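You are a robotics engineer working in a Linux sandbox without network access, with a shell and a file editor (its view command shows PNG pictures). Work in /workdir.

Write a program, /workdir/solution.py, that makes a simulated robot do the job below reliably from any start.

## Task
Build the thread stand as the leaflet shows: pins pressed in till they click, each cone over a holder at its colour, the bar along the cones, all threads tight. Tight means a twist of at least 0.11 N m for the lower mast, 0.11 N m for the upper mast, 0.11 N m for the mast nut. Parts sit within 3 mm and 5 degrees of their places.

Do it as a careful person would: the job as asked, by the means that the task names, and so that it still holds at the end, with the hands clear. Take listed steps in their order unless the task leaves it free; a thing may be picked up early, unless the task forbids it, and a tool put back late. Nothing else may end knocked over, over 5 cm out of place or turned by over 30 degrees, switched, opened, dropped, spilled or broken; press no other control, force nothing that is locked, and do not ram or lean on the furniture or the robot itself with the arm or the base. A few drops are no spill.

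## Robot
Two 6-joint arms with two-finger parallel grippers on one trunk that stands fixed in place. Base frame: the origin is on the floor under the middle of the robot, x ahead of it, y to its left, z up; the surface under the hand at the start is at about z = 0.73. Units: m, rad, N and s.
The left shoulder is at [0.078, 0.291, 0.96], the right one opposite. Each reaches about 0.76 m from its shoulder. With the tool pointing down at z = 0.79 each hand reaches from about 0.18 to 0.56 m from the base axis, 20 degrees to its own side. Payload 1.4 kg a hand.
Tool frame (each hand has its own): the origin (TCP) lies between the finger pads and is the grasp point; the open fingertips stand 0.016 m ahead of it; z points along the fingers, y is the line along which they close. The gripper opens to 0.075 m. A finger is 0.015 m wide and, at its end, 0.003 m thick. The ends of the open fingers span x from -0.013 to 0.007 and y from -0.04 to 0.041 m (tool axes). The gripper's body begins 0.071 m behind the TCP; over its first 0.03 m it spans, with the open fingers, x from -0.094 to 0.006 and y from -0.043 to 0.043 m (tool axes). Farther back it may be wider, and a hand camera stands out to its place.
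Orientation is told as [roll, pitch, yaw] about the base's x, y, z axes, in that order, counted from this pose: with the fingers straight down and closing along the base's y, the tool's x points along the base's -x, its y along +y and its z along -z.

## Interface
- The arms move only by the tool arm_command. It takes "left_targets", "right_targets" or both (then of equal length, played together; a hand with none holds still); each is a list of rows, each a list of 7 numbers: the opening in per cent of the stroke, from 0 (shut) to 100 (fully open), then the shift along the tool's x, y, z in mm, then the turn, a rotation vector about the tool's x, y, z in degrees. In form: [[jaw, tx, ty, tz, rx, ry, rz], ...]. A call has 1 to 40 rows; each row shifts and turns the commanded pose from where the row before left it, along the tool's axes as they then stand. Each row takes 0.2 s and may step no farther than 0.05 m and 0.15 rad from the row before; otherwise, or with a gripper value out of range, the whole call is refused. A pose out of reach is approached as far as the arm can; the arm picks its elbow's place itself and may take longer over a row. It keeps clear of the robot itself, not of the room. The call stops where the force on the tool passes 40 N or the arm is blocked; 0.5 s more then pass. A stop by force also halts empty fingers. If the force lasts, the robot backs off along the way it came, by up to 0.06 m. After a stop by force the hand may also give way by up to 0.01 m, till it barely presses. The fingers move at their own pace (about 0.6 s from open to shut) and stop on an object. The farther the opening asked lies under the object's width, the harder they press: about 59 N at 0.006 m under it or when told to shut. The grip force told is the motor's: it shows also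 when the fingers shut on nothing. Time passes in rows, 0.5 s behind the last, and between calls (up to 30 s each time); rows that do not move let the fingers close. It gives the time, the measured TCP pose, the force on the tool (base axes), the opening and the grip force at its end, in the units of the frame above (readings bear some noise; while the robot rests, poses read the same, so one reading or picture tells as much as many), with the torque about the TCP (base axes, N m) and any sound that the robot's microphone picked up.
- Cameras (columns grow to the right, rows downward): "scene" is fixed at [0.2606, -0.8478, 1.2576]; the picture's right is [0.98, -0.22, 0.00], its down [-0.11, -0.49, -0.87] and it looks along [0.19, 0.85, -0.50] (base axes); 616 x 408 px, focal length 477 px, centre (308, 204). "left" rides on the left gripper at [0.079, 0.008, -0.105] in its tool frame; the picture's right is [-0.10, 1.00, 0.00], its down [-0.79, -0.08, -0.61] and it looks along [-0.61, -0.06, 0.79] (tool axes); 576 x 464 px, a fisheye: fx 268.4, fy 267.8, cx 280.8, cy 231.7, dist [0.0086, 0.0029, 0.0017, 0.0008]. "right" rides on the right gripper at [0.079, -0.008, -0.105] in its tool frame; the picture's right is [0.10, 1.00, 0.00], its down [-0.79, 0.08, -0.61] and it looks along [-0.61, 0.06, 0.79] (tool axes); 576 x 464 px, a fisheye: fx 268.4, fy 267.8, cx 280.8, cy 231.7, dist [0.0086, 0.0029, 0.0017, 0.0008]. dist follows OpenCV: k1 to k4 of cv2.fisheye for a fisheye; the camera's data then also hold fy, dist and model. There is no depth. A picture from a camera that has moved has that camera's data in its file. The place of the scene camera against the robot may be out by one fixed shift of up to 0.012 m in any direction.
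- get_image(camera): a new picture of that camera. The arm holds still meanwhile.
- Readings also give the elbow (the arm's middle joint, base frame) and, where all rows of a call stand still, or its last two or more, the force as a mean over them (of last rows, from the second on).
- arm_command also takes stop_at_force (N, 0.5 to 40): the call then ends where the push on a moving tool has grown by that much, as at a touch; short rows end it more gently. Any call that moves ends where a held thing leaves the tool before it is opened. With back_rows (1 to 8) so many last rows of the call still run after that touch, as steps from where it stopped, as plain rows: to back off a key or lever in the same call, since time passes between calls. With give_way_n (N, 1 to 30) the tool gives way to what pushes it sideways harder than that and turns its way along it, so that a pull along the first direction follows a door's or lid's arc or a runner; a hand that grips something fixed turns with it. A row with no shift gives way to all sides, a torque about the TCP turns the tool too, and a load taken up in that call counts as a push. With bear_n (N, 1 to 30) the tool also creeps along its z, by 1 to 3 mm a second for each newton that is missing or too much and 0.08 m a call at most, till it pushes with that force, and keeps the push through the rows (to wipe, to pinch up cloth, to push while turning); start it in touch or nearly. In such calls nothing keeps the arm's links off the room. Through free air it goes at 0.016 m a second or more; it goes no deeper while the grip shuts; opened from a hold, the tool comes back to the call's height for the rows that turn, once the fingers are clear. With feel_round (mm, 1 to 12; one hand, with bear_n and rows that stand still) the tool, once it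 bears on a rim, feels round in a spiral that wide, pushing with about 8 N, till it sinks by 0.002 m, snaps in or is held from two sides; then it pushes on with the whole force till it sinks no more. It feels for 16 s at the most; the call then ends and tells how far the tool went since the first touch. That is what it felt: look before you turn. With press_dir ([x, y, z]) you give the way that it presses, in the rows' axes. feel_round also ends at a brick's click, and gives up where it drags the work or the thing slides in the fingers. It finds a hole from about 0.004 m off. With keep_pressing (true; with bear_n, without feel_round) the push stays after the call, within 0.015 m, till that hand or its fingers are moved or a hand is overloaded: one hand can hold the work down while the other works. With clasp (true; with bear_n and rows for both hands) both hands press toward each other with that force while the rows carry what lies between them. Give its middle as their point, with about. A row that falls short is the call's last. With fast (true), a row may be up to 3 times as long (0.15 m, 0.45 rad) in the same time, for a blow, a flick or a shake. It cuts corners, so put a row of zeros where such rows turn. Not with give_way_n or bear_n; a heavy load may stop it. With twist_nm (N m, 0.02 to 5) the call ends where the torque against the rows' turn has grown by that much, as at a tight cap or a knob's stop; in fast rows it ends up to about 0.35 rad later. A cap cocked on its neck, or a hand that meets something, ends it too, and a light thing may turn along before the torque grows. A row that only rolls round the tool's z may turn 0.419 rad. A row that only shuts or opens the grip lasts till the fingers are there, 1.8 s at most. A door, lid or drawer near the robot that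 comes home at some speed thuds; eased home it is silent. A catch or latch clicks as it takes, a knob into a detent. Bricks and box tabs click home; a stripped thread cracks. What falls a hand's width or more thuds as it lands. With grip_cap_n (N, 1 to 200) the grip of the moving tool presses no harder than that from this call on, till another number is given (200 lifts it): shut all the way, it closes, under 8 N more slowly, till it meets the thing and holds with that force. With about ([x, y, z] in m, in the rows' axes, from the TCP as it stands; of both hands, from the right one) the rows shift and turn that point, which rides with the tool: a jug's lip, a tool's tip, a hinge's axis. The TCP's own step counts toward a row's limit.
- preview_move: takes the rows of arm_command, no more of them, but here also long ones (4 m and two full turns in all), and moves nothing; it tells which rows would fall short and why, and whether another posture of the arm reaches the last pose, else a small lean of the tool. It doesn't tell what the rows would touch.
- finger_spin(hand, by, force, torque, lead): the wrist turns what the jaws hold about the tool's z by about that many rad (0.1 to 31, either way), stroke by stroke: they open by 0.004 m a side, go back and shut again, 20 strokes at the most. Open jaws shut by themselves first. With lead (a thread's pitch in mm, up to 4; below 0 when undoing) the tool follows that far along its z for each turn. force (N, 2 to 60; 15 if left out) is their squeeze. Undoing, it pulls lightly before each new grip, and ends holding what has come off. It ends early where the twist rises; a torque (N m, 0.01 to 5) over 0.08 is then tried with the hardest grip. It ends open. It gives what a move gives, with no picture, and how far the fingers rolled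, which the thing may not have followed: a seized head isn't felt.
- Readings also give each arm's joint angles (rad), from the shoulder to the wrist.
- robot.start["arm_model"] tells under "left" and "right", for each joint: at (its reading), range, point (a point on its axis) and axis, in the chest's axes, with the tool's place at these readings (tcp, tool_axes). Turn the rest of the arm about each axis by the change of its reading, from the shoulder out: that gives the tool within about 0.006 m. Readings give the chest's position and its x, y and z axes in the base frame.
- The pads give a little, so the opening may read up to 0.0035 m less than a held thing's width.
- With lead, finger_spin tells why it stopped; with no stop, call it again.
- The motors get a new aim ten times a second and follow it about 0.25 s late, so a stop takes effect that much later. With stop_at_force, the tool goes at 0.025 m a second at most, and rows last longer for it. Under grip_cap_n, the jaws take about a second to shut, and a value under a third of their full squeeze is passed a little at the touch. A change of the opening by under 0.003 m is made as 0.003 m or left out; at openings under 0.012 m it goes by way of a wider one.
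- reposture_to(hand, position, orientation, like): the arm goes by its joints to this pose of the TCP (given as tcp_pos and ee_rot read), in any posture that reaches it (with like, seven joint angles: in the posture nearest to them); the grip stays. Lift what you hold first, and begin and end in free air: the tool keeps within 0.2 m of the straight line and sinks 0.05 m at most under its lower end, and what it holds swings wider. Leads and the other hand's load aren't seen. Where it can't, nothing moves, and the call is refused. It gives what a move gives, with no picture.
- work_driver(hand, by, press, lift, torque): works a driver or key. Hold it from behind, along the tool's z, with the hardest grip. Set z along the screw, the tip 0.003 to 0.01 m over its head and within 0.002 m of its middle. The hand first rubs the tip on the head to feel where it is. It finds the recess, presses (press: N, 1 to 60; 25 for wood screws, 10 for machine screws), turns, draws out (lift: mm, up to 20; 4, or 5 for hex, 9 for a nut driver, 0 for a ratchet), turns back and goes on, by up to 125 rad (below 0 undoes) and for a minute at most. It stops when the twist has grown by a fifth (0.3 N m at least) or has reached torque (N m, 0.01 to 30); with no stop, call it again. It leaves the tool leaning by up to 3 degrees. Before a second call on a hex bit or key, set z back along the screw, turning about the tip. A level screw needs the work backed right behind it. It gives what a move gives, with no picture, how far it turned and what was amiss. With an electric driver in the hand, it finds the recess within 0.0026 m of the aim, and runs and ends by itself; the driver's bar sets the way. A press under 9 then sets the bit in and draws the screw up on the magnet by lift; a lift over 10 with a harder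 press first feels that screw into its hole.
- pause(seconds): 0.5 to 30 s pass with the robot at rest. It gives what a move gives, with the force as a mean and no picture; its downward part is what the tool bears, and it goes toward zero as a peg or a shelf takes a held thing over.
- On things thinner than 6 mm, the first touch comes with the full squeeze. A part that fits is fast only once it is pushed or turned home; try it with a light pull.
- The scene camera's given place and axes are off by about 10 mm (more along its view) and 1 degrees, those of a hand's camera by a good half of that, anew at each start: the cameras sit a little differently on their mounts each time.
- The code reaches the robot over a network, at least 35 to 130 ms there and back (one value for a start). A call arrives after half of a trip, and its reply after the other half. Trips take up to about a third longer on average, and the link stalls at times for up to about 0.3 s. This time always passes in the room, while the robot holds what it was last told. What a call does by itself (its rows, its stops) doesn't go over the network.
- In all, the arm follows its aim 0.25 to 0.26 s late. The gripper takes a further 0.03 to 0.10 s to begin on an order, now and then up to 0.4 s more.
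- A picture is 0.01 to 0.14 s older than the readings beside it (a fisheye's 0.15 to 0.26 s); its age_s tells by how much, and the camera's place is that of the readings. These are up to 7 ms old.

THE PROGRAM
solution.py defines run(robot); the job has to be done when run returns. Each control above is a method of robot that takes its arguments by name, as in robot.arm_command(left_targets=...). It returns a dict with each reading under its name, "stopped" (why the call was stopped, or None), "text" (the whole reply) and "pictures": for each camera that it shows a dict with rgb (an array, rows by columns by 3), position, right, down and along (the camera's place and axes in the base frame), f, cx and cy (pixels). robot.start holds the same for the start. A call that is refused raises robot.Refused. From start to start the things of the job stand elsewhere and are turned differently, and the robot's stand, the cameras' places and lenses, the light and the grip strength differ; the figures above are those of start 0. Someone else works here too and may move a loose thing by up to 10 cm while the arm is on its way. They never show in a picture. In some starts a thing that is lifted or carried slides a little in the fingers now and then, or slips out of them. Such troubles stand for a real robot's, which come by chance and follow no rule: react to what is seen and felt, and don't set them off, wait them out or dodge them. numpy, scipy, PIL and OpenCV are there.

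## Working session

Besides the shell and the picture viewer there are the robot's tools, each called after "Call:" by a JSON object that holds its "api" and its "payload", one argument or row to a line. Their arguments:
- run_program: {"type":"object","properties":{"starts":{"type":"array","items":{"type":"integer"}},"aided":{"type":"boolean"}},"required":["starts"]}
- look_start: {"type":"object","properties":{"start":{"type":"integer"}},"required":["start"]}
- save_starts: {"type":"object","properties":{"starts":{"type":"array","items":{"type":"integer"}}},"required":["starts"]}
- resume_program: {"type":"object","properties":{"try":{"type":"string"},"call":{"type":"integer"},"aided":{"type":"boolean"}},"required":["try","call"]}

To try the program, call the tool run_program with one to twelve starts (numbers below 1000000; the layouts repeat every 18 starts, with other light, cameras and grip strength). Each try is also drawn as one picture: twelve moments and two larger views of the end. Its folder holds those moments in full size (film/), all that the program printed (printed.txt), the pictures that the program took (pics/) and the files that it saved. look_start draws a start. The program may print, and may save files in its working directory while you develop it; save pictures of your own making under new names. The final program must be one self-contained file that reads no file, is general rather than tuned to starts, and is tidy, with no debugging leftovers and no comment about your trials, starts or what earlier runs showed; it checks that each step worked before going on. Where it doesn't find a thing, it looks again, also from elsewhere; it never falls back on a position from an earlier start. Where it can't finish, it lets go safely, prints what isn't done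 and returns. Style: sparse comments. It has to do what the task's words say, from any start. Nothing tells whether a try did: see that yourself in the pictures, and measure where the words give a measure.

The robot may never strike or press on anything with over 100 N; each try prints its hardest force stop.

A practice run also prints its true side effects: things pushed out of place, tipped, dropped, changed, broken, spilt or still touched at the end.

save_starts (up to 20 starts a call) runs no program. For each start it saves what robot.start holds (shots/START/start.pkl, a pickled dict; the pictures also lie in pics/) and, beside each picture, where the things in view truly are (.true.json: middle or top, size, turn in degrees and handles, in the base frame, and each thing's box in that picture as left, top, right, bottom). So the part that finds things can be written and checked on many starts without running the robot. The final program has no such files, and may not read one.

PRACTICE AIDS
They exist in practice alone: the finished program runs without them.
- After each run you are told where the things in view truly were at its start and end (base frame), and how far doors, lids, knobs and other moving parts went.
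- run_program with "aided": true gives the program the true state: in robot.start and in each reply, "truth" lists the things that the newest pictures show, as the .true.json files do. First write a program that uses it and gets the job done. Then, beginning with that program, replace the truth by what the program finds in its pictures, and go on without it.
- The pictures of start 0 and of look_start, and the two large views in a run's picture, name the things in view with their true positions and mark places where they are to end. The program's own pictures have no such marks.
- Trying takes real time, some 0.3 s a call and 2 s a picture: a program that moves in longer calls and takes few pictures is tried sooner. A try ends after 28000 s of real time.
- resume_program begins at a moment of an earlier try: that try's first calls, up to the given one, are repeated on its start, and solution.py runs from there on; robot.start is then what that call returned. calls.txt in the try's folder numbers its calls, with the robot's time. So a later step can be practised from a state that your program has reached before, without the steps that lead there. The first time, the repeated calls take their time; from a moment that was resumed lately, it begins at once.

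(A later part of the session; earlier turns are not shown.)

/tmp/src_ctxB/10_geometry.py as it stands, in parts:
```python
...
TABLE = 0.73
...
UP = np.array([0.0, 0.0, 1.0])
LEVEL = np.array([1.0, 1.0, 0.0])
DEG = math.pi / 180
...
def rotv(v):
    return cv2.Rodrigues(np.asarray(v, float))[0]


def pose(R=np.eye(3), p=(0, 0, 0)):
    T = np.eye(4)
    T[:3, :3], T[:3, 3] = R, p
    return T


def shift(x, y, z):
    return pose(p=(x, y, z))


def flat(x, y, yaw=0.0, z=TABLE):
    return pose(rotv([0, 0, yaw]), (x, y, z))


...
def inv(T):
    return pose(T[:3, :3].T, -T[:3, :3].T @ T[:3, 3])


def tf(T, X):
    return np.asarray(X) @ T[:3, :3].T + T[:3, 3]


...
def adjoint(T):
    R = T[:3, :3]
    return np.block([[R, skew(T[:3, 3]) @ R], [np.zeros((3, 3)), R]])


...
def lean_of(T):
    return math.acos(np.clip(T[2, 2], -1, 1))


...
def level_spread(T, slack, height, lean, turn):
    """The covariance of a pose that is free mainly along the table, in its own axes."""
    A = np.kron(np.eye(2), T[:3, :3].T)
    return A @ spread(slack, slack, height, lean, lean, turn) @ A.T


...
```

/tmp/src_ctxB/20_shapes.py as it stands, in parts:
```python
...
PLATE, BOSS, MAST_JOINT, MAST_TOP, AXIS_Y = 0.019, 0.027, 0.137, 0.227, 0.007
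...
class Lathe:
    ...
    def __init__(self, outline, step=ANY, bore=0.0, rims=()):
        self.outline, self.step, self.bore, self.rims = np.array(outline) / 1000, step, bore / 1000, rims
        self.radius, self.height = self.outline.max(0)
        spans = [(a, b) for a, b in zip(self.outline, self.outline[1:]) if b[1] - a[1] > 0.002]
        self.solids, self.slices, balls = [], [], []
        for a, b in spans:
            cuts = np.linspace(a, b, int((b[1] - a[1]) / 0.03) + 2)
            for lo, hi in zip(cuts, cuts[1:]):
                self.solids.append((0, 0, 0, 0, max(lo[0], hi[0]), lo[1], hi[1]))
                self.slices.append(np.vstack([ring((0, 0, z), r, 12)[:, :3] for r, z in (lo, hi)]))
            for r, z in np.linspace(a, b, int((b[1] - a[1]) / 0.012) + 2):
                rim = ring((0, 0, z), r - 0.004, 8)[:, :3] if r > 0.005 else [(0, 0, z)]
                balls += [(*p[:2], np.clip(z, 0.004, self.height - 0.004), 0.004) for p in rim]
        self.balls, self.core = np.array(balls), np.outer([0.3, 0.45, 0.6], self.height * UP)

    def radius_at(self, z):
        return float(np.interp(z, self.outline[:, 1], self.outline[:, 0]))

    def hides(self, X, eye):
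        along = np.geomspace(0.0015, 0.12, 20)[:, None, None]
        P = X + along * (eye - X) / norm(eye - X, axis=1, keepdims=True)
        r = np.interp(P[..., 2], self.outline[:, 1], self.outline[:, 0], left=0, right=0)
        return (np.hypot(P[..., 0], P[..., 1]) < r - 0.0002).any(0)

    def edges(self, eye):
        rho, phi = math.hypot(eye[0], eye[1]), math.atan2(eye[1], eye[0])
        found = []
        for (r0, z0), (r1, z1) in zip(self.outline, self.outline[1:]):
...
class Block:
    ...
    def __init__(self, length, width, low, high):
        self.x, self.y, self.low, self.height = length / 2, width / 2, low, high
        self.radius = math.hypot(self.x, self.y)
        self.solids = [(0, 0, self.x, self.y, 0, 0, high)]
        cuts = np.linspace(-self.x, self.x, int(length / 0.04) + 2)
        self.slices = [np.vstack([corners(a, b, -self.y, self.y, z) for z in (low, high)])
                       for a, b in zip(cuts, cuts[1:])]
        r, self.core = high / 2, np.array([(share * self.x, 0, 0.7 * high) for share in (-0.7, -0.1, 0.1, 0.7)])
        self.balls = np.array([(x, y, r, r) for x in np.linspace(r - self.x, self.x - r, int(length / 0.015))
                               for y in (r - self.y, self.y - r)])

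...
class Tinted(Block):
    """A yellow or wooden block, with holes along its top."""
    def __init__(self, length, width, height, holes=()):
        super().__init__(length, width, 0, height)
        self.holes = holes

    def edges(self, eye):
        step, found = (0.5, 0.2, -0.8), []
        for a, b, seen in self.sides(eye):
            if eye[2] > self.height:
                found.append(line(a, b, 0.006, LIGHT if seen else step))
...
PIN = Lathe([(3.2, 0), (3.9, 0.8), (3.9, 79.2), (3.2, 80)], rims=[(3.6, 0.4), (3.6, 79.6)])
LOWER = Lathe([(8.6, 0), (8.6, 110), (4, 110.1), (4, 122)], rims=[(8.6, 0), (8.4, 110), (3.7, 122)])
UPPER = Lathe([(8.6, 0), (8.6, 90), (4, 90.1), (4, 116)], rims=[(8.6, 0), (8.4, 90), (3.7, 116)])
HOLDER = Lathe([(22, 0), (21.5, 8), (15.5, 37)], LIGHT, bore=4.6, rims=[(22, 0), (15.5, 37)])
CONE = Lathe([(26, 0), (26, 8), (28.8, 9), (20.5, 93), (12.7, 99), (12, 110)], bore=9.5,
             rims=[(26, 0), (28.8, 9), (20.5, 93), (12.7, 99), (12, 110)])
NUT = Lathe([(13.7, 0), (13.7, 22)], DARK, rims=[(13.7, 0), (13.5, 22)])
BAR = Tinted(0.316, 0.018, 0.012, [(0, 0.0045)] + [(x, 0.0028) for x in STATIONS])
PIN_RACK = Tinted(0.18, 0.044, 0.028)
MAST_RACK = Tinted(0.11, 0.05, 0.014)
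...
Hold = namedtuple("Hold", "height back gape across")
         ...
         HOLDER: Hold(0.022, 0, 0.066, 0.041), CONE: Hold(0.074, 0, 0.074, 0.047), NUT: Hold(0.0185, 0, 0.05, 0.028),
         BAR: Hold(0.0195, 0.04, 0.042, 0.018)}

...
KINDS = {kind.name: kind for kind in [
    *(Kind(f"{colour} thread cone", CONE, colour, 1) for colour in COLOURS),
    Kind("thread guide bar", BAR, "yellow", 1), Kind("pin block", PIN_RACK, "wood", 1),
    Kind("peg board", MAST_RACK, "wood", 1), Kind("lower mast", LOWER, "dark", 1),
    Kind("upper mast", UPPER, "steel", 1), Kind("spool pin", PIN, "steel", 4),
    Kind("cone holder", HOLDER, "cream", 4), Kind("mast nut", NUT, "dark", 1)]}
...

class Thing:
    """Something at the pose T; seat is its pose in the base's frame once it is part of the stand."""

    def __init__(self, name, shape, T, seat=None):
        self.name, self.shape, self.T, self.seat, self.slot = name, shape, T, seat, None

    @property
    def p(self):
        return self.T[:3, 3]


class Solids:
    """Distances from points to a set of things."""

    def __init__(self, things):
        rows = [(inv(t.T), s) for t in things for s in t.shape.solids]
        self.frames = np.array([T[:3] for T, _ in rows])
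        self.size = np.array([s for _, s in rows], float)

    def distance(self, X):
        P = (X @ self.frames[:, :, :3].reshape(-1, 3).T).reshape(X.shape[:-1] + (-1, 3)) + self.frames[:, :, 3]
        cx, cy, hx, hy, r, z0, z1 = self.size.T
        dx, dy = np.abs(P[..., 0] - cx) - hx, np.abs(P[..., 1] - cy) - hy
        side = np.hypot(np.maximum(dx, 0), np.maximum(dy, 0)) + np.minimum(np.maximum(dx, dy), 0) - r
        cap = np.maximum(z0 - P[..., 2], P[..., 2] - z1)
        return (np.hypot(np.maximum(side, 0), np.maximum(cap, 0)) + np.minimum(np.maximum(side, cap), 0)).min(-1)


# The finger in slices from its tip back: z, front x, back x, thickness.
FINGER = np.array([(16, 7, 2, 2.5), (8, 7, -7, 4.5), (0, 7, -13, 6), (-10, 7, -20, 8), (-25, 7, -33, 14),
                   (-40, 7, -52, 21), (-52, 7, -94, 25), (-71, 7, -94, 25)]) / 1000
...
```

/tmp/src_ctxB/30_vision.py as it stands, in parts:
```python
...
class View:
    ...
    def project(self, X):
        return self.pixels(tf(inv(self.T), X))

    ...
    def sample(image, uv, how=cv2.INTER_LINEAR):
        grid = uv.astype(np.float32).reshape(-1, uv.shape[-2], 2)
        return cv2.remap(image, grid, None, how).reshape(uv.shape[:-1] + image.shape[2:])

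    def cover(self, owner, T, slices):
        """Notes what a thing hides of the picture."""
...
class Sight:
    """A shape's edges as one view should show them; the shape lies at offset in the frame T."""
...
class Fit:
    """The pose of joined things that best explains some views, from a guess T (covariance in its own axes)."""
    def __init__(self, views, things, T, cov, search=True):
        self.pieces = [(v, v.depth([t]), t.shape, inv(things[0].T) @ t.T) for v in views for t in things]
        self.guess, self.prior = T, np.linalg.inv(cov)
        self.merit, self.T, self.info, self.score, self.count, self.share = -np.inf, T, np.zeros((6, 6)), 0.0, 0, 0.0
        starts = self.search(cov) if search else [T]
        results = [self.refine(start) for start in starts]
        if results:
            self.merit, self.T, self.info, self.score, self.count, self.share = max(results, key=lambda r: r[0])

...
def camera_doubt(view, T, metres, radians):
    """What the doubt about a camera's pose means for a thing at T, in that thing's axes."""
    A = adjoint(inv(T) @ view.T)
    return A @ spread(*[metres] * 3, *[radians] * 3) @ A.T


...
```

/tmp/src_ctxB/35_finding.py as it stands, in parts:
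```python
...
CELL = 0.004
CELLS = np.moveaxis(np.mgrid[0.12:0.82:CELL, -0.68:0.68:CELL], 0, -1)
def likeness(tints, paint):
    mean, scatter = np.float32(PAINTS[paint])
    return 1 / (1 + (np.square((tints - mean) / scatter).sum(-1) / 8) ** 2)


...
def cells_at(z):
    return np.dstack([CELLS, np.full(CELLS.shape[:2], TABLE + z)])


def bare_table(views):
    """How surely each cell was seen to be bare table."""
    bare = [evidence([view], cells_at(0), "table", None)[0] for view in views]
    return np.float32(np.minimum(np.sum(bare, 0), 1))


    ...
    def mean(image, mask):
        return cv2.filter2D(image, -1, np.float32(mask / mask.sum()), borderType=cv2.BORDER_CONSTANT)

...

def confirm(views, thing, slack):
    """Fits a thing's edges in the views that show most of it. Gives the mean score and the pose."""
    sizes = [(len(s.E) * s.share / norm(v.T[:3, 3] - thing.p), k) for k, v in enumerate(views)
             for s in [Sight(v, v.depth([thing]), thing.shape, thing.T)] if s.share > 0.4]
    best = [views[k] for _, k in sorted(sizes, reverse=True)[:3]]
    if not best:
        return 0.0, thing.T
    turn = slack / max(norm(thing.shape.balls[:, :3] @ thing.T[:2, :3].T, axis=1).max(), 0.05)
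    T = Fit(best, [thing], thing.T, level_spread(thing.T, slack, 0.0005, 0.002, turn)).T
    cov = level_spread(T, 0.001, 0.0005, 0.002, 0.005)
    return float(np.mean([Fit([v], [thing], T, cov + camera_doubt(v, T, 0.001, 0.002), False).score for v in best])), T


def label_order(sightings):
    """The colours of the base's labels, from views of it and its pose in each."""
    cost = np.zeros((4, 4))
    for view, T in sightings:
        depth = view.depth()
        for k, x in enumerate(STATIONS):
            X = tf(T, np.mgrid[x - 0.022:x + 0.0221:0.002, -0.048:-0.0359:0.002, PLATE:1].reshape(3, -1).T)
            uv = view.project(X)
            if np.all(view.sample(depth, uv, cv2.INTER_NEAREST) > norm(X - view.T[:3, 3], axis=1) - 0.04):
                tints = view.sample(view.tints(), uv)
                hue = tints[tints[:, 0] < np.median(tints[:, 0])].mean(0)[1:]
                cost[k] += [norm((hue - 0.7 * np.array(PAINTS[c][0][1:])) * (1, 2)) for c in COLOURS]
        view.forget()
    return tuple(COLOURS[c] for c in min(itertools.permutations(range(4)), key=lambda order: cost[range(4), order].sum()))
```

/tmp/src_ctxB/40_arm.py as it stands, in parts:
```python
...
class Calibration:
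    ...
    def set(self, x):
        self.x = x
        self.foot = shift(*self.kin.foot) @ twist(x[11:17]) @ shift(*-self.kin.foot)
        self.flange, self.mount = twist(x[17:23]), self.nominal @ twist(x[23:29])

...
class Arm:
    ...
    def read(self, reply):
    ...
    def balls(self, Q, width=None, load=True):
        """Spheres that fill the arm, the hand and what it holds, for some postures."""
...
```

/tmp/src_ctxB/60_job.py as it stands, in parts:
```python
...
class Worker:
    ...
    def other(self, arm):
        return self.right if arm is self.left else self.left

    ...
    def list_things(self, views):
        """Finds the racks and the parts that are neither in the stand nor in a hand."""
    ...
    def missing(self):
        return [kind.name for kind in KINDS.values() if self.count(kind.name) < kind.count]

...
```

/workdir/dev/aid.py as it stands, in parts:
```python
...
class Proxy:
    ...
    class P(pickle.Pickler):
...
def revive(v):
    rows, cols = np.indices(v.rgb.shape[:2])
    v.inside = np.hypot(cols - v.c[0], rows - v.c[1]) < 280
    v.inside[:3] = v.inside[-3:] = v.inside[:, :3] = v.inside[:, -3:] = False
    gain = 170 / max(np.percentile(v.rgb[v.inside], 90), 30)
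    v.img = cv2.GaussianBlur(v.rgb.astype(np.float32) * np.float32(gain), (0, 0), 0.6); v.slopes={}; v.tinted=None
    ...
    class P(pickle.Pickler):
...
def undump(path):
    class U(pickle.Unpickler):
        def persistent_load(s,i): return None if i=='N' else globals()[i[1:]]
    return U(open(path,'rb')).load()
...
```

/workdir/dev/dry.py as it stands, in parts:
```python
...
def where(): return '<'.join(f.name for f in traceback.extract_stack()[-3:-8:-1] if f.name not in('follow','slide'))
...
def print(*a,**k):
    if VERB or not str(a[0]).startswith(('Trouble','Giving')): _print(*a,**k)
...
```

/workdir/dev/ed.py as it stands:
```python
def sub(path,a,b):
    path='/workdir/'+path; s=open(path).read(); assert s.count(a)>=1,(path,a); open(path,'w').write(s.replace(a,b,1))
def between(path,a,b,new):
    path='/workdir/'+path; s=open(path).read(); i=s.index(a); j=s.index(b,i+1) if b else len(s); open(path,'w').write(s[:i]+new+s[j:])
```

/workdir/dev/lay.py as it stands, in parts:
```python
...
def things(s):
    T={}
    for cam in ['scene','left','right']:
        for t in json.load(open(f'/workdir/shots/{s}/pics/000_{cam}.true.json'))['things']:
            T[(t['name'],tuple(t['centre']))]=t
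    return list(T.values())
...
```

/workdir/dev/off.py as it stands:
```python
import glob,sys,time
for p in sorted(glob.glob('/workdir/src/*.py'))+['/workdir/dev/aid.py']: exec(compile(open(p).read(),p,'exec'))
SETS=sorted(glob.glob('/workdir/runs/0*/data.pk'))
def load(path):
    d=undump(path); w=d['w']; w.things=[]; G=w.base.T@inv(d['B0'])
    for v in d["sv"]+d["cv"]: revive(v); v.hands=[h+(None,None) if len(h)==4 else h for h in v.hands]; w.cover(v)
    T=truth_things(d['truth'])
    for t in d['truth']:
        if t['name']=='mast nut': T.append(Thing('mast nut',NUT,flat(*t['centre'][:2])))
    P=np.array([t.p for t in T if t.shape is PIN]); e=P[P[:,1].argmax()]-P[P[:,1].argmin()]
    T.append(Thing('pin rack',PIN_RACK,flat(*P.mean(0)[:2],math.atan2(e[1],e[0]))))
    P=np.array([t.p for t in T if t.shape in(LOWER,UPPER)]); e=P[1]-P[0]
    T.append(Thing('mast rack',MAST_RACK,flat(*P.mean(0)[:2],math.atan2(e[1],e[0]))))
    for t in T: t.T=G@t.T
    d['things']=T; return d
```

```bash
cd /workdir && cat > dev/stray.py <<'E'
exec(open('/workdir/dev/off.py').read())
def equip(s):
    if isinstance(s,Lathe):
        z=np.unique(np.r_[s.outline[:,1],np.linspace(0,s.height,int(s.height/.012)+2)]); r=np.interp(z,s.outline[:,1],s.outline[:,0])
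        s.skin=np.vstack([np.c_[k*r,0*z,z] for k in(1,-1)])
        z=np.linspace(.1,.9,7)*s.height; r=np.interp(z,s.outline[:,1],s.outline[:,0])
        s.middle=np.average(z,weights=r*r)*UP
        s.inner=np.vstack([np.c_[0*z,k*(r-.004).clip(0),z] for k in(-.8,0,.8)])
        s.outer=np.vstack([np.c_[0*z,k*(r+.008),z] for k in(-1,1)]+[[(0,0,-.01),(0,0,s.height+.01)]*2])
        s.pitches=[[0.],np.arange(57,124,3)*DEG]+[[math.pi]]*(s in(HOLDER,NUT))
    else:
        x=np.linspace(-s.x,s.x,40); s.skin=np.c_[x,0*x,0*x]; s.middle=s.height/2*UP
        s.inner=np.outer(x[1::3],(1,0,0))+s.middle
        s.outer=np.vstack([s.inner+(0,k*(s.y+.009),0) for k in(1,-1)]+[np.outer((-1,1)*3,(s.x+.012,0,0))+s.middle])
        s.pitches=[np.arange(-30,31,2)*DEG]
EDGEWISE=Tinted(.316,.012,.018)
for s in(PIN,LOWER,UPPER,HOLDER,CONE,NUT,BAR,EDGEWISE): equip(s)
def relief(things):
    top=np.zeros(CELLS.shape[:2],np.float32)
    for X in sorted((tf(t.T,X) for t in things for X in t.shape.slices),key=lambda X:X[:,2].max()):
        cv2.fillConvexPoly(top,cv2.convexHull(np.int32(np.round((X[:,:2]-CELLS[0,0])/CELL))[:,::-1].copy()),X[:,2].max()-TABLE)
    return top
def signs(view,paint):
    tints=view.tints()
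    if paint=='steel':
        L=tints[...,0]; g=np.hypot(cv2.Sobel(L,cv2.CV_32F,1,0,ksize=1),cv2.Sobel(L,cv2.CV_32F,0,1,ksize=1))
        g=cv2.GaussianBlur(g,(0,0),BL); return 2*g*g/(g*g+G0**2)-1
    return likeness(tints,paint)-np.maximum(likeness(tints,'table'),likeness(tints,'plate'))
BL,G0=1.2,.08
def volume(views,paint,base,layers):
    X=np.stack([cells_at((k+.5)*CELL) for k in range(layers)],2).reshape(CELLS.shape[0],-1,3).astype(np.float32)
    total,count=np.zeros(X.shape[:2],np.float32),np.zeros(X.shape[:2],np.float32)
    for v in views:
        uv=v.project(X); d=norm(X-v.T[:3,3],axis=-1)
        depth=np.where(X[...,2]>TABLE+PLATE,v.sample(v.depth([base]),uv,cv2.INTER_NEAREST),v.sample(v.depth(),uv,cv2.INTER_NEAREST))
        w=(depth>d)*(.3/d)**2
        total+=w*v.sample(signs(v,paint),uv); count+=w
    return (total/(count+.5)).reshape(CELLS.shape[:2]+(layers,))
def lookup(grid,X):
    i=np.round((X-np.r_[CELLS[0,0],TABLE+CELL/2][:X.shape[-1]])/CELL).astype(np.int32)
    return grid[tuple(np.clip(i[...,k],0,n-1) for k,n in enumerate(grid.shape))]
def resting(V,top,shape):
    step=1+(shape.radius>.02); peak=V.max(-1)[::step,::step]
    cells=CELLS[::step,::step].reshape(-1,2)[np.argsort(-peak,axis=None)[:NC]]
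    for pitches in shape.pitches:
        R=np.array([rotv([0,a,0]) for a in pitches]); P=(shape.skin-shape.middle)@R.transpose(0,2,1); found=[]
        for yaw in np.arange(0,360,5 if len(pitches)>1 else 90)*DEG:
            Z=rotv([0,0,yaw]); H=(lookup(top,cells[:,None,None]+P[...,:1]*Z[:2,0])-P[...,2]).max(-1)
            k=H.argmin(1); mid=np.c_[cells,TABLE+H.min(1)]; A=Z@R[k]
            inner,outer=(lookup(V,mid[:,None]+(X-shape.middle)@A.transpose(0,2,1)) for X in(shape.inner,shape.outer))
            score=inner.mean(1)-np.maximum(outer,0).mean(1)
            found+=[(score[i],pose(A[i],mid[i]-A[i]@shape.middle)) for i in np.argsort(-score)[:30]]
        found.sort(key=lambda f:-f[0]); kept=[]
        for score,T in found:
            if score>.1 and all(norm(tf(T,shape.inner[[0,-1]]*[1,0,1])-tf(K,shape.inner[[0,-1]]*[1,0,1]),axis=1).max()>.012+.15*shape.height*0 for _,K in kept): kept.append((score,T))
            if len(kept)==6: break
        yield from kept
NC=1500
def prepare(s):
    d=undump(f'/workdir/runs/038_start{s}/drops.pk'); w=d['w']; views=d['views'][:16]
    for v in views: revive(v)
    b=[t for t in d['last'] if 'base' in t['name']][0]; G=w.base.T@inv(flat(*b['centre'][:2],b['yaw']*DEG))
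    truth=list(d['last'])+[t for t in d['truth'] if 'nut' in t['name']][-1:]
    for t in truth: t['c']=tf(G,t['centre'])
    w.robot=type('R',(),dict(n=0,known={})); w.list_things(views); print()
    return w,views,truth
if __name__=='__main__':
  for s in map(int,sys.argv[1:]):
    w,views,truth=prepare(s); print(s,'missing',w.missing())
    for name in w.missing():
        kind=KINDS[name]; t0=time.time(); V=volume(views,kind.paint,w.base,20); t1=time.time(); top=relief(w.things)
        print(name,'true',[(t['c'].round(3).tolist(),t['tilt']) for t in truth if t['name']==name])
        for shape in [kind.shape]+[EDGEWISE]*(kind.shape is BAR):
            for score,T in sorted(resting(V,top,shape),key=lambda f:-f[0])[:7]:
                c=tf(T,shape.middle); e=min([norm(t['c']-c) for t in truth if t['name']==name]+[9])
                print('    %.2f'%score,c*1e3,'tilt %.0f'%(lean_of(T)/DEG),'err %.0f'%(e*1e3))
        print('    time %.1f %.1f'%(t1-t0,time.time()-t1))
E
python3 dev/stray.py 138 141 2>&1 | grep -v "slot" | cut -c1-250
```

```text
  #0 base found 0.70 [-0.03  0.24 -0.15  0.    0.02  0.09]
    spool pin 0.67 [335. 439. 736.] 9999;    cone hold 0.81 [261. 306. 730.] 9999;    cone hold 0.78 [325. 144. 730.] 9999;    cone hold 0.73 [259. 481. 730.] 9999;    mast nut 0.50 [ 390. -140.  730.] 9999;
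138 missing ['blue thread cone', 'red thread cone', 'thread guide bar', 'lower mast', 'upper mast', 'spool pin', 'cone holder']
blue thread cone true [([0.217, -0.17, 0.754], 96)]
    0.82 [ 224.  -168.   755.4] tilt 96 err 8
    0.74 [ 224.  -168.   755.4] tilt 96 err 8
    0.69 [ 216.  -168.   755.4] tilt 96 err 2
    0.69 [ 224.  -176.   755.4] tilt 96 err 10
    0.61 [ 232.  -176.   755.4] tilt 96 err 17
    0.60 [ 208.  -168.   755.4] tilt 96 err 9
    0.45 [ 240.   -168.    775.05] tilt 0 err 31
    time 2.3 3.3
red thread cone true [([0.556, -0.394, 0.754], 96)]
    0.52 [ 552.  -392.   755.4] tilt 96 err 4
    0.50 [ 552.  -400.   755.4] tilt 96 err 7
    0.48 [ 560.  -400.   755.4] tilt 96 err 8
    0.46 [ 544.  -392.   755.4] tilt 96 err 12
    0.45 [ 560.  -392.   755.4] tilt 96 err 5
    0.45 [ 560.  -392.   755.4] tilt 96 err 5
    0.24 [ 512.   -376.    775.05] tilt 0 err 52
    time 2.4 3.4
thread guide bar true [([0.472, -0.026, 0.758], 90)]
    0.80 [480. -24. 755.] tilt 0 err 9
    0.78 [472. -24. 755.] tilt 0 err 4
    0.73 [480. -40. 755.] tilt 0 err 17
    0.72 [472.  -8. 755.] tilt 0 err 18
    0.71 [480. -40. 755.] tilt 0 err 17
    0.70 [472.  -8. 755.] tilt 0 err 18
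    0.78 [472. -24. 758.] tilt 0 err 2
    0.78 [472. -24. 758.] tilt 0 err 2
    0.72 [472.  -8. 758.] tilt 0 err 18
    0.71 [472. -40. 758.] tilt 0 err 14
    0.70 [472.  -8. 758.] tilt 0 err 18
    0.69 [472.   8. 758.] tilt 0 err 34
    time 2.5 11.2
lower mast true [([0.448, 0.303, 0.791], 0)]
    0.54 [444. 304. 791.] tilt 0 err 4
    0.43 [ 540.  -372.   738.6] tilt 90 err 683
    0.43 [ 540.  -372.   738.6] tilt 90 err 683
    0.41 [ 652.  -204.   738.6] tilt 90 err 549
    0.41 [ 652.  -204.   738.6] tilt 90 err 549
    0.40 [436. 292. 791.] tilt 0 err 16
    0.39 [ 648.  -216.   738.6] tilt 90 err 559
    time 2.5 3.0
upper mast true [([0.512, 0.182, 0.788], 0)]
    0.63 [ 636.  -188.   738.6] tilt 90 err 394
    0.63 [ 636.  -200.   738.6] tilt 90 err 405
    0.62 [ 656.  -136.   738.6] tilt 90 err 353
    0.61 [ 656.  -116.   738.6] tilt 90 err 335
    0.60 [ 636.  -200.   738.6] tilt 90 err 405
    0.60 [ 464.  -132.   757.6] tilt 90 err 319
    0.37 [436.   308.   782.15] tilt 0 err 147
    time 1.9 2.5
spool pin true [([0.337, 0.438, 0.776], 0), ([0.344, 0.395, 0.776], 0), ([0.456, 0.279, 0.734], 90), ([0.435, 0.19, 0.753], 90)]
    0.64 [436.  180.  752.9] tilt 90 err 10
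    0.64 [436.  180.  752.9] tilt 90 err 10
    0.63 [452.  284.  733.9] tilt 90 err 6
    0.63 [452.  284.  733.9] tilt 90 err 6
    0.59 [436.  188.  752.9] tilt 90 err 2
    0.59 [436.  188.  752.9] tilt 90 err 2
    0.41 [672. -72. 770.] tilt 0 err 354
    time 2.0 1.9
cone holder true [([0.261, 0.48, 0.748], 0), ([0.262, 0.306, 0.748], 0), ([0.327, 0.145, 0.748], 0), ([0.417, -0.023, 0.767], 0)]
    0.57 [256.   456.   783.87] tilt 66 err 44
    0.57 [640.   -96.   749.41] tilt 102 err 236
    0.54 [416.   -24.   768.41] tilt 102 err 2
    0.54 [688.    64.   749.41] tilt 102 err 285
    0.54 [320.   144.   775.57] tilt 0 err 28
    0.53 [680.    48.   749.41] tilt 102 err 273
    0.53 [256.   456.   757.58] tilt 57 err 27
    time 2.2 1.4
  #0 base found 0.65 [-2.02  0.23  0.11 -0.02  0.07  0.25]
    spool pin 0.71 [529. 419. 736.] 9999;    cone hold 0.81 [414. 227. 730.] 9999;    cone hold 0.85 [503. 269. 730.] 9999;    cone hold 0.76 [440. 484. 730.] 9999;    cone hold 0.81 [ 478. -252.  730.] 9999;    mast nut 0.82 [473. 235. 730.] 9999;
141 missing ['black thread cone', 'lower mast', 'upper mast', 'spool pin']
black thread cone true [([0.522, -0.527, 0.754], 96)]
    0.52 [ 544.  -552.   755.4] tilt 96 err 33
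    0.49 [ 544.  -552.   755.4] tilt 96 err 33
    0.48 [ 536.  -536.   755.4] tilt 96 err 17
    0.47 [ 544.  -552.   755.4] tilt 96 err 33
    0.45 [ 536.  -544.   755.4] tilt 96 err 22
    0.45 [ 552.  -560.   755.4] tilt 96 err 45
    0.36 [ 512.   -504.    775.05] tilt 0 err 33
    time 2.5 3.0
lower mast true [([0.559, 0.195, 0.754], 76)]
    0.58 [556.   204.   750.99] tilt 105 err 10
    0.57 [556.   204.   751.65] tilt 78 err 9
    0.56 [548.   204.   762.27] tilt 78 err 16
    0.55 [548.   208.   760.78] tilt 87 err 18
    0.55 [552.   208.   758.47] tilt 114 err 15
    0.54 [544.   208.   765.95] tilt 99 err 23
    0.43 [ 156. -316.  791.] tilt 0 err 652
    time 2.2 3.0
upper mast true [([0.619, 0.086, 0.739], 90)]
    0.54 [ 376.  -112.   738.6] tilt 90 err 313
    0.50 [504.  400.  738.6] tilt 90 err 334
    0.50 [404.  -52.  757.6] tilt 90 err 256
    0.50 [404.  -40.  757.6] tilt 90 err 250
    0.49 [408.  592.  738.6] tilt 90 err 548
    0.49 [508.   56.  757.6] tilt 90 err 116
    0.31 [788.    32.   782.15] tilt 0 err 183
    time 2.1 3.0
spool pin true [([0.533, 0.418, 0.776], 0), ([0.54, 0.374, 0.776], 0), ([0.512, 0.064, 0.753], 90), ([0.472, 0.099, 0.753], 90)]
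    0.75 [512.   68.  752.9] tilt 90 err 4
    0.75 [512.   68.  752.9] tilt 90 err 4
    0.60 [512.   348.   737.98] tilt 84 err 54
    0.57 [508.   56.  752.9] tilt 90 err 9
    0.57 [508.   56.  752.9] tilt 90 err 9
    0.56 [512.   348.   737.98] tilt 84 err 54
    0.31 [168. 332. 770.] tilt 0 err 374
    time 2.2 2.1
```

```bash
cd /workdir && python3 - <<'E'
exec(open('dev/ed.py').read())
# shapes
sub('src/20_shapes.py','''        self.balls, self.core = np.array(balls), np.outer([0.3, 0.45, 0.6], self.height * UP)

    def radius_at(self, z):
        return float(np.interp(z, self.outline[:, 1], self.outline[:, 0]))
''','''        self.balls, self.core = np.array(balls), np.outer([0.3, 0.45, 0.6], self.height * UP)
        z = np.unique(np.r_[self.outline[:, 1], np.arange(0, self.height, 0.012)])
        self.skin = np.vstack([np.c_[side * self.radius_at(z), 0 * z, z] for side in (1, -1)])
        z = np.linspace(0.07, 0.93, 7) * self.height
        r = self.radius_at(z)
        self.middle = np.average(z, weights=r * r) * UP
        self.inner = np.vstack([np.c_[0 * z, side * np.maximum(r - 0.004, 0), z] for side in (-0.8, 0, 0.8)])
        self.outer = np.vstack([*(np.c_[0 * z, side * (r + 0.008), z] for side in (1, -1)),
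                                np.outer([-0.01, self.height + 0.01] * 2, UP)])
        self.pitches = [[0.0], np.arange(57, 124, 3) * DEG] + [[math.pi]] * int(self.height < 2 * self.radius)

    def radius_at(self, z):
        return np.interp(z, self.outline[:, 1], self.outline[:, 0])
''')
sub('src/20_shapes.py','''        super().__init__(length, width, 0, height)
        self.holes = holes
''','''        super().__init__(length, width, 0, height)
        self.holes, self.middle, self.pitches = holes, height / 2 * UP, [np.arange(-30, 31, 2) * DEG]
        self.skin = np.outer(np.linspace(-self.x, self.x, 28), (1, 0, 0))
        self.inner = self.skin[1::2] + self.middle
        self.outer = np.vstack([*(self.inner + (0, side * (self.y + 0.009), 0) for side in (1, -1)),
                                np.outer((-1, 1) * 3, (self.x + 0.012, 0, 0)) + self.middle])
''')
sub('src/20_shapes.py','''PIN_RACK = Tinted''','''EDGEWISE = Tinted(0.316, 0.012, 0.018)
PIN_RACK = Tinted''')
sub('src/20_shapes.py','''BAR: Hold(0.0195, 0.04, 0.042, 0.018)}''','''BAR: Hold(0.0195, 0.04, 0.042, 0.018), EDGEWISE: Hold(0.024, 0.02, 0.03, 0.012)}''')
between('src/20_shapes.py','class Thing:','class Solids','''class Thing:
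    """Something at the pose T; seat is its pose in the base's frame once it is part of the stand."""

    def __init__(self, name, shape, T, seat=None):
        self.name, self.shape, self.T, self.seat, self.slot = name, shape, T, seat, None
        self.fallen, self.under = lean_of(T) > 0.05 or shape is EDGEWISE, []

    @property
    def p(self):
        return self.T[:3, 3]

    @property
    def middle(self):
        return tf(self.T, self.shape.middle)

    def doubt(self, slack, height, lean, turn):
        """The covariance of its pose if it may have shifted on the table; how a fallen part lies is less sure."""
        if not self.fallen:
            return level_spread(self.T, slack, height, lean, turn)
        A = adjoint(shift(*self.shape.middle))
        return A @ level_spread(self.T, slack, 2 * height, 10 * lean, min(slack / self.shape.size, 0.2)) @ A.T


def stance(shape, pitch):
    """A part's pose on the ground with its middle over the origin and its top tipped forward by pitch."""
    R = rotv([0, pitch, 0])
    return pose(R, -R @ shape.middle * LEVEL - (shape.skin @ R.T)[:, 2].min() * UP)


''')
sub('src/20_shapes.py',"        self.radius, self.height = self.outline.max(0)\n","        self.radius, self.height = self.outline.max(0)\n        self.size = max(self.radius, self.height / 2)\n")
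sub('src/20_shapes.py',"        self.radius = math.hypot(self.x, self.y)\n","        self.radius = self.size = math.hypot(self.x, self.y)\n")
sub('src/30_vision.py','v.depth([t]), t.shape','v.depth([t, *t.under]), t.shape')
between('src/35_finding.py','def confirm','def label_order','''def confirm(views, thing, slack):
    """Fits a thing's edges in the views that show most of it. Gives the mean score and the pose."""
    sizes = [(len(s.E) * s.share / norm(v.T[:3, 3] - thing.p), k) for k, v in enumerate(views)
             for s in [Sight(v, v.depth([thing, *thing.under]), thing.shape, thing.T)] if s.share > 0.4]
    best = [views[k] for _, k in sorted(sizes, reverse=True)[:3 + thing.fallen]]
    if not best:
        return 0.0, thing.T
    turn = slack / max(norm(thing.shape.balls[:, :3] @ thing.T[:2, :3].T, axis=1).max(), 0.05)
    T = Fit(best, [thing], thing.T, thing.doubt(slack, 0.0005, 0.002, turn)).T
    cov = level_spread(T, 0.001, 0.0005, 0.002, 0.005)
    return float(np.mean([Fit([v], [thing], T, cov + camera_doubt(v, T, 0.001, 0.002), False).score for v in best])), T


def relief(things):
    """The height of what stands on each cell."""
    top = np.zeros(CELLS.shape[:2], np.float32)
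    for X in sorted((tf(t.T, X) for t in things for X in t.shape.slices), key=lambda X: X[:, 2].max()):
        outline = np.int32(np.round((X[:, 1::-1] - CELLS[0, 0, ::-1]) / CELL))
        cv2.fillConvexPoly(top, cv2.convexHull(outline), X[:, 2].max() - TABLE)
    return top


def lookup(grid, X):
    index = np.int32(np.round((X - np.r_[CELLS[0, 0], TABLE + CELL / 2][:X.shape[-1]]) / CELL))
    return grid[tuple(np.clip(index[..., k], 0, n - 1) for k, n in enumerate(grid.shape))]


def signs(view, paint):
    """How much each pixel speaks for a paint; steel mirrors its surroundings and shows mostly by its contrast."""
    tints = view.tints()
    shown = likeness(tints, paint) - np.maximum(likeness(tints, "table"), likeness(tints, "plate"))
    if paint == "steel":
        contrast = cv2.GaussianBlur(np.hypot(*np.gradient(tints[..., 0])), (0, 0), 1.2) ** 2
        shown = np.maximum(shown / 2, 2 * contrast / (contrast + 0.04 ** 2) - 1)
    return shown


def volume(views, paint, base):
    """The evidence for a paint in each cell of the space over the table."""
    X = np.float32(np.stack([cells_at(z) for z in np.arange(CELL / 2, 0.15, CELL)], 2))
    total, count = np.zeros((2, *X.shape[:3]), np.float32)
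    for view in views:
        shown, depths = signs(view, paint), (view.depth(), view.depth([base]))
        for k in range(X.shape[2]):
            uv, distance = view.project(X[:, :, k]), norm(X[:, :, k] - view.T[:3, 3], axis=-1)
            weight = (view.sample(depths[k * CELL > PLATE], uv, cv2.INTER_NEAREST) > distance) * (0.3 / distance) ** 2
            total[:, :, k] += weight * view.sample(shown, uv)
            count[:, :, k] += weight
    return total / (count + 0.5)


def resting(seen, top, known, shape):
    """The likeliest poses of a part that has come to rest anyhow: on the table, on other things or across them."""
    every = 1 + int(shape.radius > 0.02)
    known = cv2.GaussianBlur(known, (0, 0), 0.025 / CELL)
    likely = seen.max(-1) * np.minimum(2.5 * known, 1)
    cells = CELLS[::every, ::every].reshape(-1, 2)[np.argsort(-likely[::every, ::every], axis=None)[:2500 // every ** 2]]
    for pitches in shape.pitches:
        R = np.array([rotv([0, pitch, 0]) for pitch in pitches])
        skin, found = (shape.skin - shape.middle) @ R.transpose(0, 2, 1), []
        for yaw in np.arange(0, 360, 4 if len(pitches) > 1 else 90) * DEG:
            turn = rotv([0, 0, yaw])
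            heights = (lookup(top, cells[:, None, None] + skin[..., :1] * turn[:2, 0]) - skin[..., 2]).max(-1)
            middle, A = np.c_[cells, TABLE + heights.min(1)], turn @ R[heights.argmin(1)]
            inner, outer = (lookup(seen, middle[:, None] + (X - shape.middle) @ A.transpose(0, 2, 1))
                            for X in (shape.inner, shape.outer))
            score = (inner.mean(1) - np.maximum(outer, 0).mean(1)) * np.minimum(2.5 * lookup(known, cells), 1)
            found += [(score[k], pose(A[k], middle[k] - A[k] @ shape.middle)) for k in np.argsort(-score)[:40]]
        kept = []
        for score, T in sorted(found, key=lambda f: -f[0]):
            if score < 0.12 or len(kept) == (10 if len(pitches) > 1 else 4):
                break
            if not any(norm(tf(T - other, shape.middle)) < 0.015 + 0.25 * shape.size
                       and np.trace(T[:3, :3].T @ other[:3, :3]) > (2 if len(pitches) > 1 else -2) for other in kept):
                kept.append(T)
                yield score, T


''')
E
cat > dev/stray.py <<'E'
exec(open('/workdir/dev/off.py').read())
def prepare(s):
    d=undump(f'/workdir/runs/038_start{s}/drops.pk'); w=d['w']; views=d['views'][:16]
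    for v in views: revive(v)
    for t in w.things: t.fallen=False; t.under=[]
    w.base.shape.size=.2
    b=[t for t in d['last'] if 'base' in t['name']][0]; G=w.base.T@inv(flat(*b['centre'][:2],b['yaw']*DEG))
    truth=list(d['last'])+[t for t in d['truth'] if 'nut' in t['name']][-1:]
    for t in truth: t['c']=tf(G,t['centre'])
    w.robot=type('R',(),dict(n=0,known={})); w.dropped=set(); w.list_things(views); print()
    return w,views,truth
if __name__=='__main__':
  for s in map(int,sys.argv[1:]):
    w,views,truth=prepare(s); print(s,'missing',w.missing()); bare=bare_table(views)
    for name in sorted(set(w.missing())|{'mast nut','cone holder'},key=list(KINDS).index):
        if name in('mast nut','cone holder'):
            w.things=[t for t in w.things if t.name!=name]
            for v in views: w.cover(v)
        kind=KINDS[name]; t0=time.time(); V=volume(views,kind.paint,w.base); t1=time.time(); top=relief(w.things); known=np.maximum(bare,np.float32(top>0))
        print(name,'true',[(t['c'].round(3).tolist(),t['tilt']) for t in truth if t['name']==name]); out=[]
        for shape in [kind.shape]+[EDGEWISE]*(kind.shape is BAR):
            for score,T in resting(V,top,known,shape):
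                th=Thing(name,shape,T); th.under=[w.base]*int(th.middle[2]>TABLE+PLATE); e,th.T=confirm(views,th,.007); out.append((e,score,th))
        out.sort(key=lambda o:-o[0]-.3*o[1]); n=0
        for k,(e,score,th) in enumerate(out):
            c=th.middle; err=min([norm(t['c']-c) for t in truth if t['name']==name]+[9])
            if k<3+kind.count: print('    e %.2f v %.2f'%(e,score),c*1e3,'tilt %.0f'%(lean_of(th.T)/DEG),'err %.0f'%(err*1e3),'EDGE'*(th.shape is EDGEWISE))
        for e,score,th in out:
            if e>.45 and w.count(name)<kind.count and Solids(w.things).distance(tf(th.T,th.shape.core)).min()>0: w.things.append(th)
        for v in views: w.cover(v)
        print('    time %.1f %.1f n %d'%(t1-t0,time.time()-t1,len(out)))
E
export OMP_NUM_THREADS=1; (python3 dev/stray.py 138 141 > /tmp/a.txt 2>&1 & python3 dev/stray.py 132 142 > /tmp/b.txt 2>&1; wait); grep -v "slot\|base found" /tmp/a.txt | cut -c1-200
```

```text
    spool pin 0.67 [335. 439. 736.] 9999;    cone hold 0.81 [261. 306. 730.] 9999;    cone hold 0.78 [325. 144. 730.] 9999;    cone hold 0.73 [259. 481. 730.] 9999;    mast nut 0.50 [ 390. -140.  730.
138 missing ['blue thread cone', 'red thread cone', 'thread guide bar', 'lower mast', 'upper mast', 'spool pin', 'cone holder']
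blue thread cone true [([0.217, -0.17, 0.754], 96)]
    e 0.75 v 0.40 [ 224.2  -170.43  755.36] tilt 96 err 8 
    e 0.75 v 0.24 [ 224.42 -170.56  755.44] tilt 96 err 8 
    e 0.36 v 0.21 [ 210.14 -169.3   755.43] tilt 96 err 7 
    e 0.30 v 0.33 [ 209.6  -156.51  754.91] tilt 96 err 15 
    time 5.8 4.7 n 10
red thread cone true [([0.556, -0.394, 0.754], 96)]
    e 0.70 v 0.34 [ 546.15 -398.79  755.1 ] tilt 95 err 11 
    e 0.71 v 0.12 [ 546.84 -398.95  754.59] tilt 95 err 10 
    e 0.61 v 0.16 [ 545.57 -398.02  755.12] tilt 94 err 11 
    e 0.33 v 0.18 [ 557.68 -389.02  755.58] tilt 96 err 6 
    time 5.2 3.4 n 8
thread guide bar true [([0.472, -0.026, 0.758], 90)]
    e 0.94 v 0.72 [471.3  -25.34 757.54] tilt 1 err 1 EDGE
    e 0.94 v 0.70 [471.29 -25.34 757.54] tilt 1 err 1 EDGE
    e 0.75 v 0.58 [470.34  31.58 757.63] tilt 1 err 57 EDGE
    e 0.75 v 0.48 [470.34  31.48 757.63] tilt 1 err 57 EDGE
    time 5.1 8.4 n 20
lower mast true [([0.448, 0.303, 0.791], 0)]
    e 0.82 v 0.57 [446.45 303.18 784.45] tilt 0 err 7 
    e 0.74 v 0.36 [ 633.6  -159.95  738.93] tilt 90 err 502 
    e 0.53 v 0.39 [ 650.58 -182.21  739.12] tilt 90 err 529 
    e 0.54 v 0.32 [ 650.64 -181.74  739.11] tilt 91 err 528 
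    time 5.5 9.0 n 14
upper mast true [([0.512, 0.182, 0.788], 0)]
    e 0.79 v 0.47 [510.01 182.41 775.92] tilt 0 err 12 
    e 0.67 v 0.54 [ 627.03 -183.4   738.46] tilt 90 err 386 
    e 0.67 v 0.54 [ 649.37 -105.43  738.49] tilt 90 err 323 
    e 0.65 v 0.58 [486.34  94.76 757.38] tilt 91 err 96 
    time 5.8 9.4 n 14
spool pin true [([0.337, 0.438, 0.776], 0), ([0.344, 0.395, 0.776], 0), ([0.456, 0.279, 0.734], 90), ([0.435, 0.19, 0.753], 90)]
    e 0.88 v 0.72 [451.67 279.19 734.49] tilt 90 err 4 
    e 0.85 v 0.72 [454.54 277.48 734.27] tilt 90 err 2 
    e 0.67 v 0.60 [433.06 191.25 752.9 ] tilt 90 err 2 
    e 0.60 v 0.60 [434.2  184.79 752.84] tilt 90 err 5 
    e 0.52 v 0.71 [486.88  93.18 752.91] tilt 90 err 110 
    e 0.61 v 0.34 [671.76 -66.9  770.  ] tilt 0 err 350 
    e 0.48 v 0.71 [487.54  93.47 752.96] tilt 90 err 110 
    time 5.7 6.9 n 14
cone holder true [([0.261, 0.48, 0.748], 0), ([0.262, 0.306, 0.748], 0), ([0.327, 0.145, 0.748], 0), ([0.417, -0.023, 0.767], 0)]
    e 0.81 v 0.55 [261.45 306.72 746.42] tilt 0 err 2 
    e 0.81 v 0.52 [261.41 306.64 746.46] tilt 0 err 2 
    e 0.78 v 0.53 [325.86 144.78 746.54] tilt 0 err 2 
    e 0.38 v 0.50 [261.27 300.12 750.65] tilt 180 err 7 
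    e 0.38 v 0.45 [261.82 300.69 750.32] tilt 180 err 6 
    e 0.33 v 0.57 [254.89 308.08 749.62] tilt 102 err 7 
    e 0.29 v 0.63 [261.01 312.64 749.5 ] tilt 102 err 7 
    time 5.8 3.9 n 18
mast nut true [([0.39, -0.14, 0.744], 90)]
    e 0.69 v 0.70 [ 389.14 -139.15  744.12] tilt 90 err 1 
    e 0.68 v 0.70 [ 389.17 -139.09  744.12] tilt 90 err 1 
    e 0.47 v 0.70 [ 388.69 -138.74  743.8 ] tilt 90 err 1 
    e 0.50 v 0.57 [ 390.71 -139.    740.99] tilt 0 err 3 
    time 5.7 4.8 n 18
    spool pin 0.71 [529. 419. 736.] 9999;    cone hold 0.81 [414. 227. 730.] 9999;    cone hold 0.85 [503. 269. 730.] 9999;    cone hold 0.76 [440. 484. 730.] 9999;    cone hold 0.81 [ 478. -252.  730
141 missing ['black thread cone', 'lower mast', 'upper mast', 'spool pin']
black thread cone true [([0.522, -0.527, 0.754], 96)]
    e 0.31 v 0.33 [554.13 217.92 764.31] tilt 81 err 746 
    e 0.26 v 0.34 [514.11 208.43 768.75] tilt 114 err 736 
    e 0.29 v 0.23 [ 508.98 -506.62  775.38] tilt 0 err 32 
    e 0.26 v 0.33 [352.14 609.86 755.08] tilt 96 err 1150 
    time 6.2 4.8 n 11
lower mast true [([0.559, 0.195, 0.754], 76)]
    e 0.85 v 0.58 [559.19 204.27 751.14] tilt 77 err 9 
    e 0.82 v 0.55 [555.87 203.63 755.08] tilt 108 err 9 
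    e 0.59 v 0.43 [556.37 193.87 757.51] tilt 69 err 5 
    e 0.57 v 0.44 [550.19 214.93 759.72] tilt 111 err 22 
    time 6.2 9.4 n 14
upper mast true [([0.619, 0.086, 0.739], 90)]
    e 0.72 v 0.56 [519.12 377.97 738.91] tilt 90 err 309 
    e 0.67 v 0.52 [522.73 357.09 738.76] tilt 90 err 288 
    e 0.66 v 0.51 [524.23 346.45 738.93] tilt 90 err 277 
    e 0.63 v 0.58 [516.56 393.34 738.71] tilt 90 err 324 
    time 6.2 9.2 n 14
spool pin true [([0.533, 0.418, 0.776], 0), ([0.54, 0.374, 0.776], 0), ([0.512, 0.064, 0.753], 90), ([0.472, 0.099, 0.753], 90)]
    e 0.63 v 0.75 [508.89  67.67 753.06] tilt 90 err 5 
    e 0.62 v 0.75 [508.65  67.72 753.29] tilt 90 err 5 
    e 0.68 v 0.48 [527.06 315.2  761.98] tilt 90 err 61 
    e 0.65 v 0.48 [525.98 320.95 762.12] tilt 90 err 56 
    e 0.56 v 0.58 [510.2  363.72 733.72] tilt 90 err 52 
    e 0.56 v 0.55 [510.18 363.68 733.74] tilt 90 err 52 
    e 0.56 v 0.51 [512.87 346.45 733.88] tilt 90 err 57 
    time 5.7 6.7 n 14
cone holder true [([0.445, 0.483, 0.748], 0), ([0.505, 0.268, 0.748], 0), ([0.415, 0.227, 0.748], 0), ([0.475, -0.252, 0.748], 0)]
    e 0.83 v 0.49 [502.79 269.69 746.47] tilt 0 err 3 
    e 0.81 v 0.55 [414.12 227.21 746.05] tilt 0 err 2 
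    e 0.76 v 0.57 [495.86 268.28 758.17] tilt 0 err 13 
    e 0.76 v 0.55 [440.9  484.3  746.34] tilt 0 err 4 
    e 0.42 v 0.67 [412.49 229.07 749.1 ] tilt 102 err 4 
    e 0.43 v 0.51 [439.94 478.19 750.37] tilt 180 err 7 
    e 0.39 v 0.60 [505.82 270.9  749.56] tilt 102 err 4 
    time 6.1 3.6 n 18
mast nut true []
    e 0.80 v 0.54 [473.01 235.01 740.67] tilt 179 err 9000 
    e 0.78 v 0.54 [473.12 235.02 740.94] tilt 0 err 9000 
    e 0.50 v 0.59 [546.15 224.06 753.82] tilt 123 err 9000 
    e 0.48 v 0.59 [546.67 219.98 753.92] tilt 57 err 9000 
    time 5.4 3.6 n 18
```

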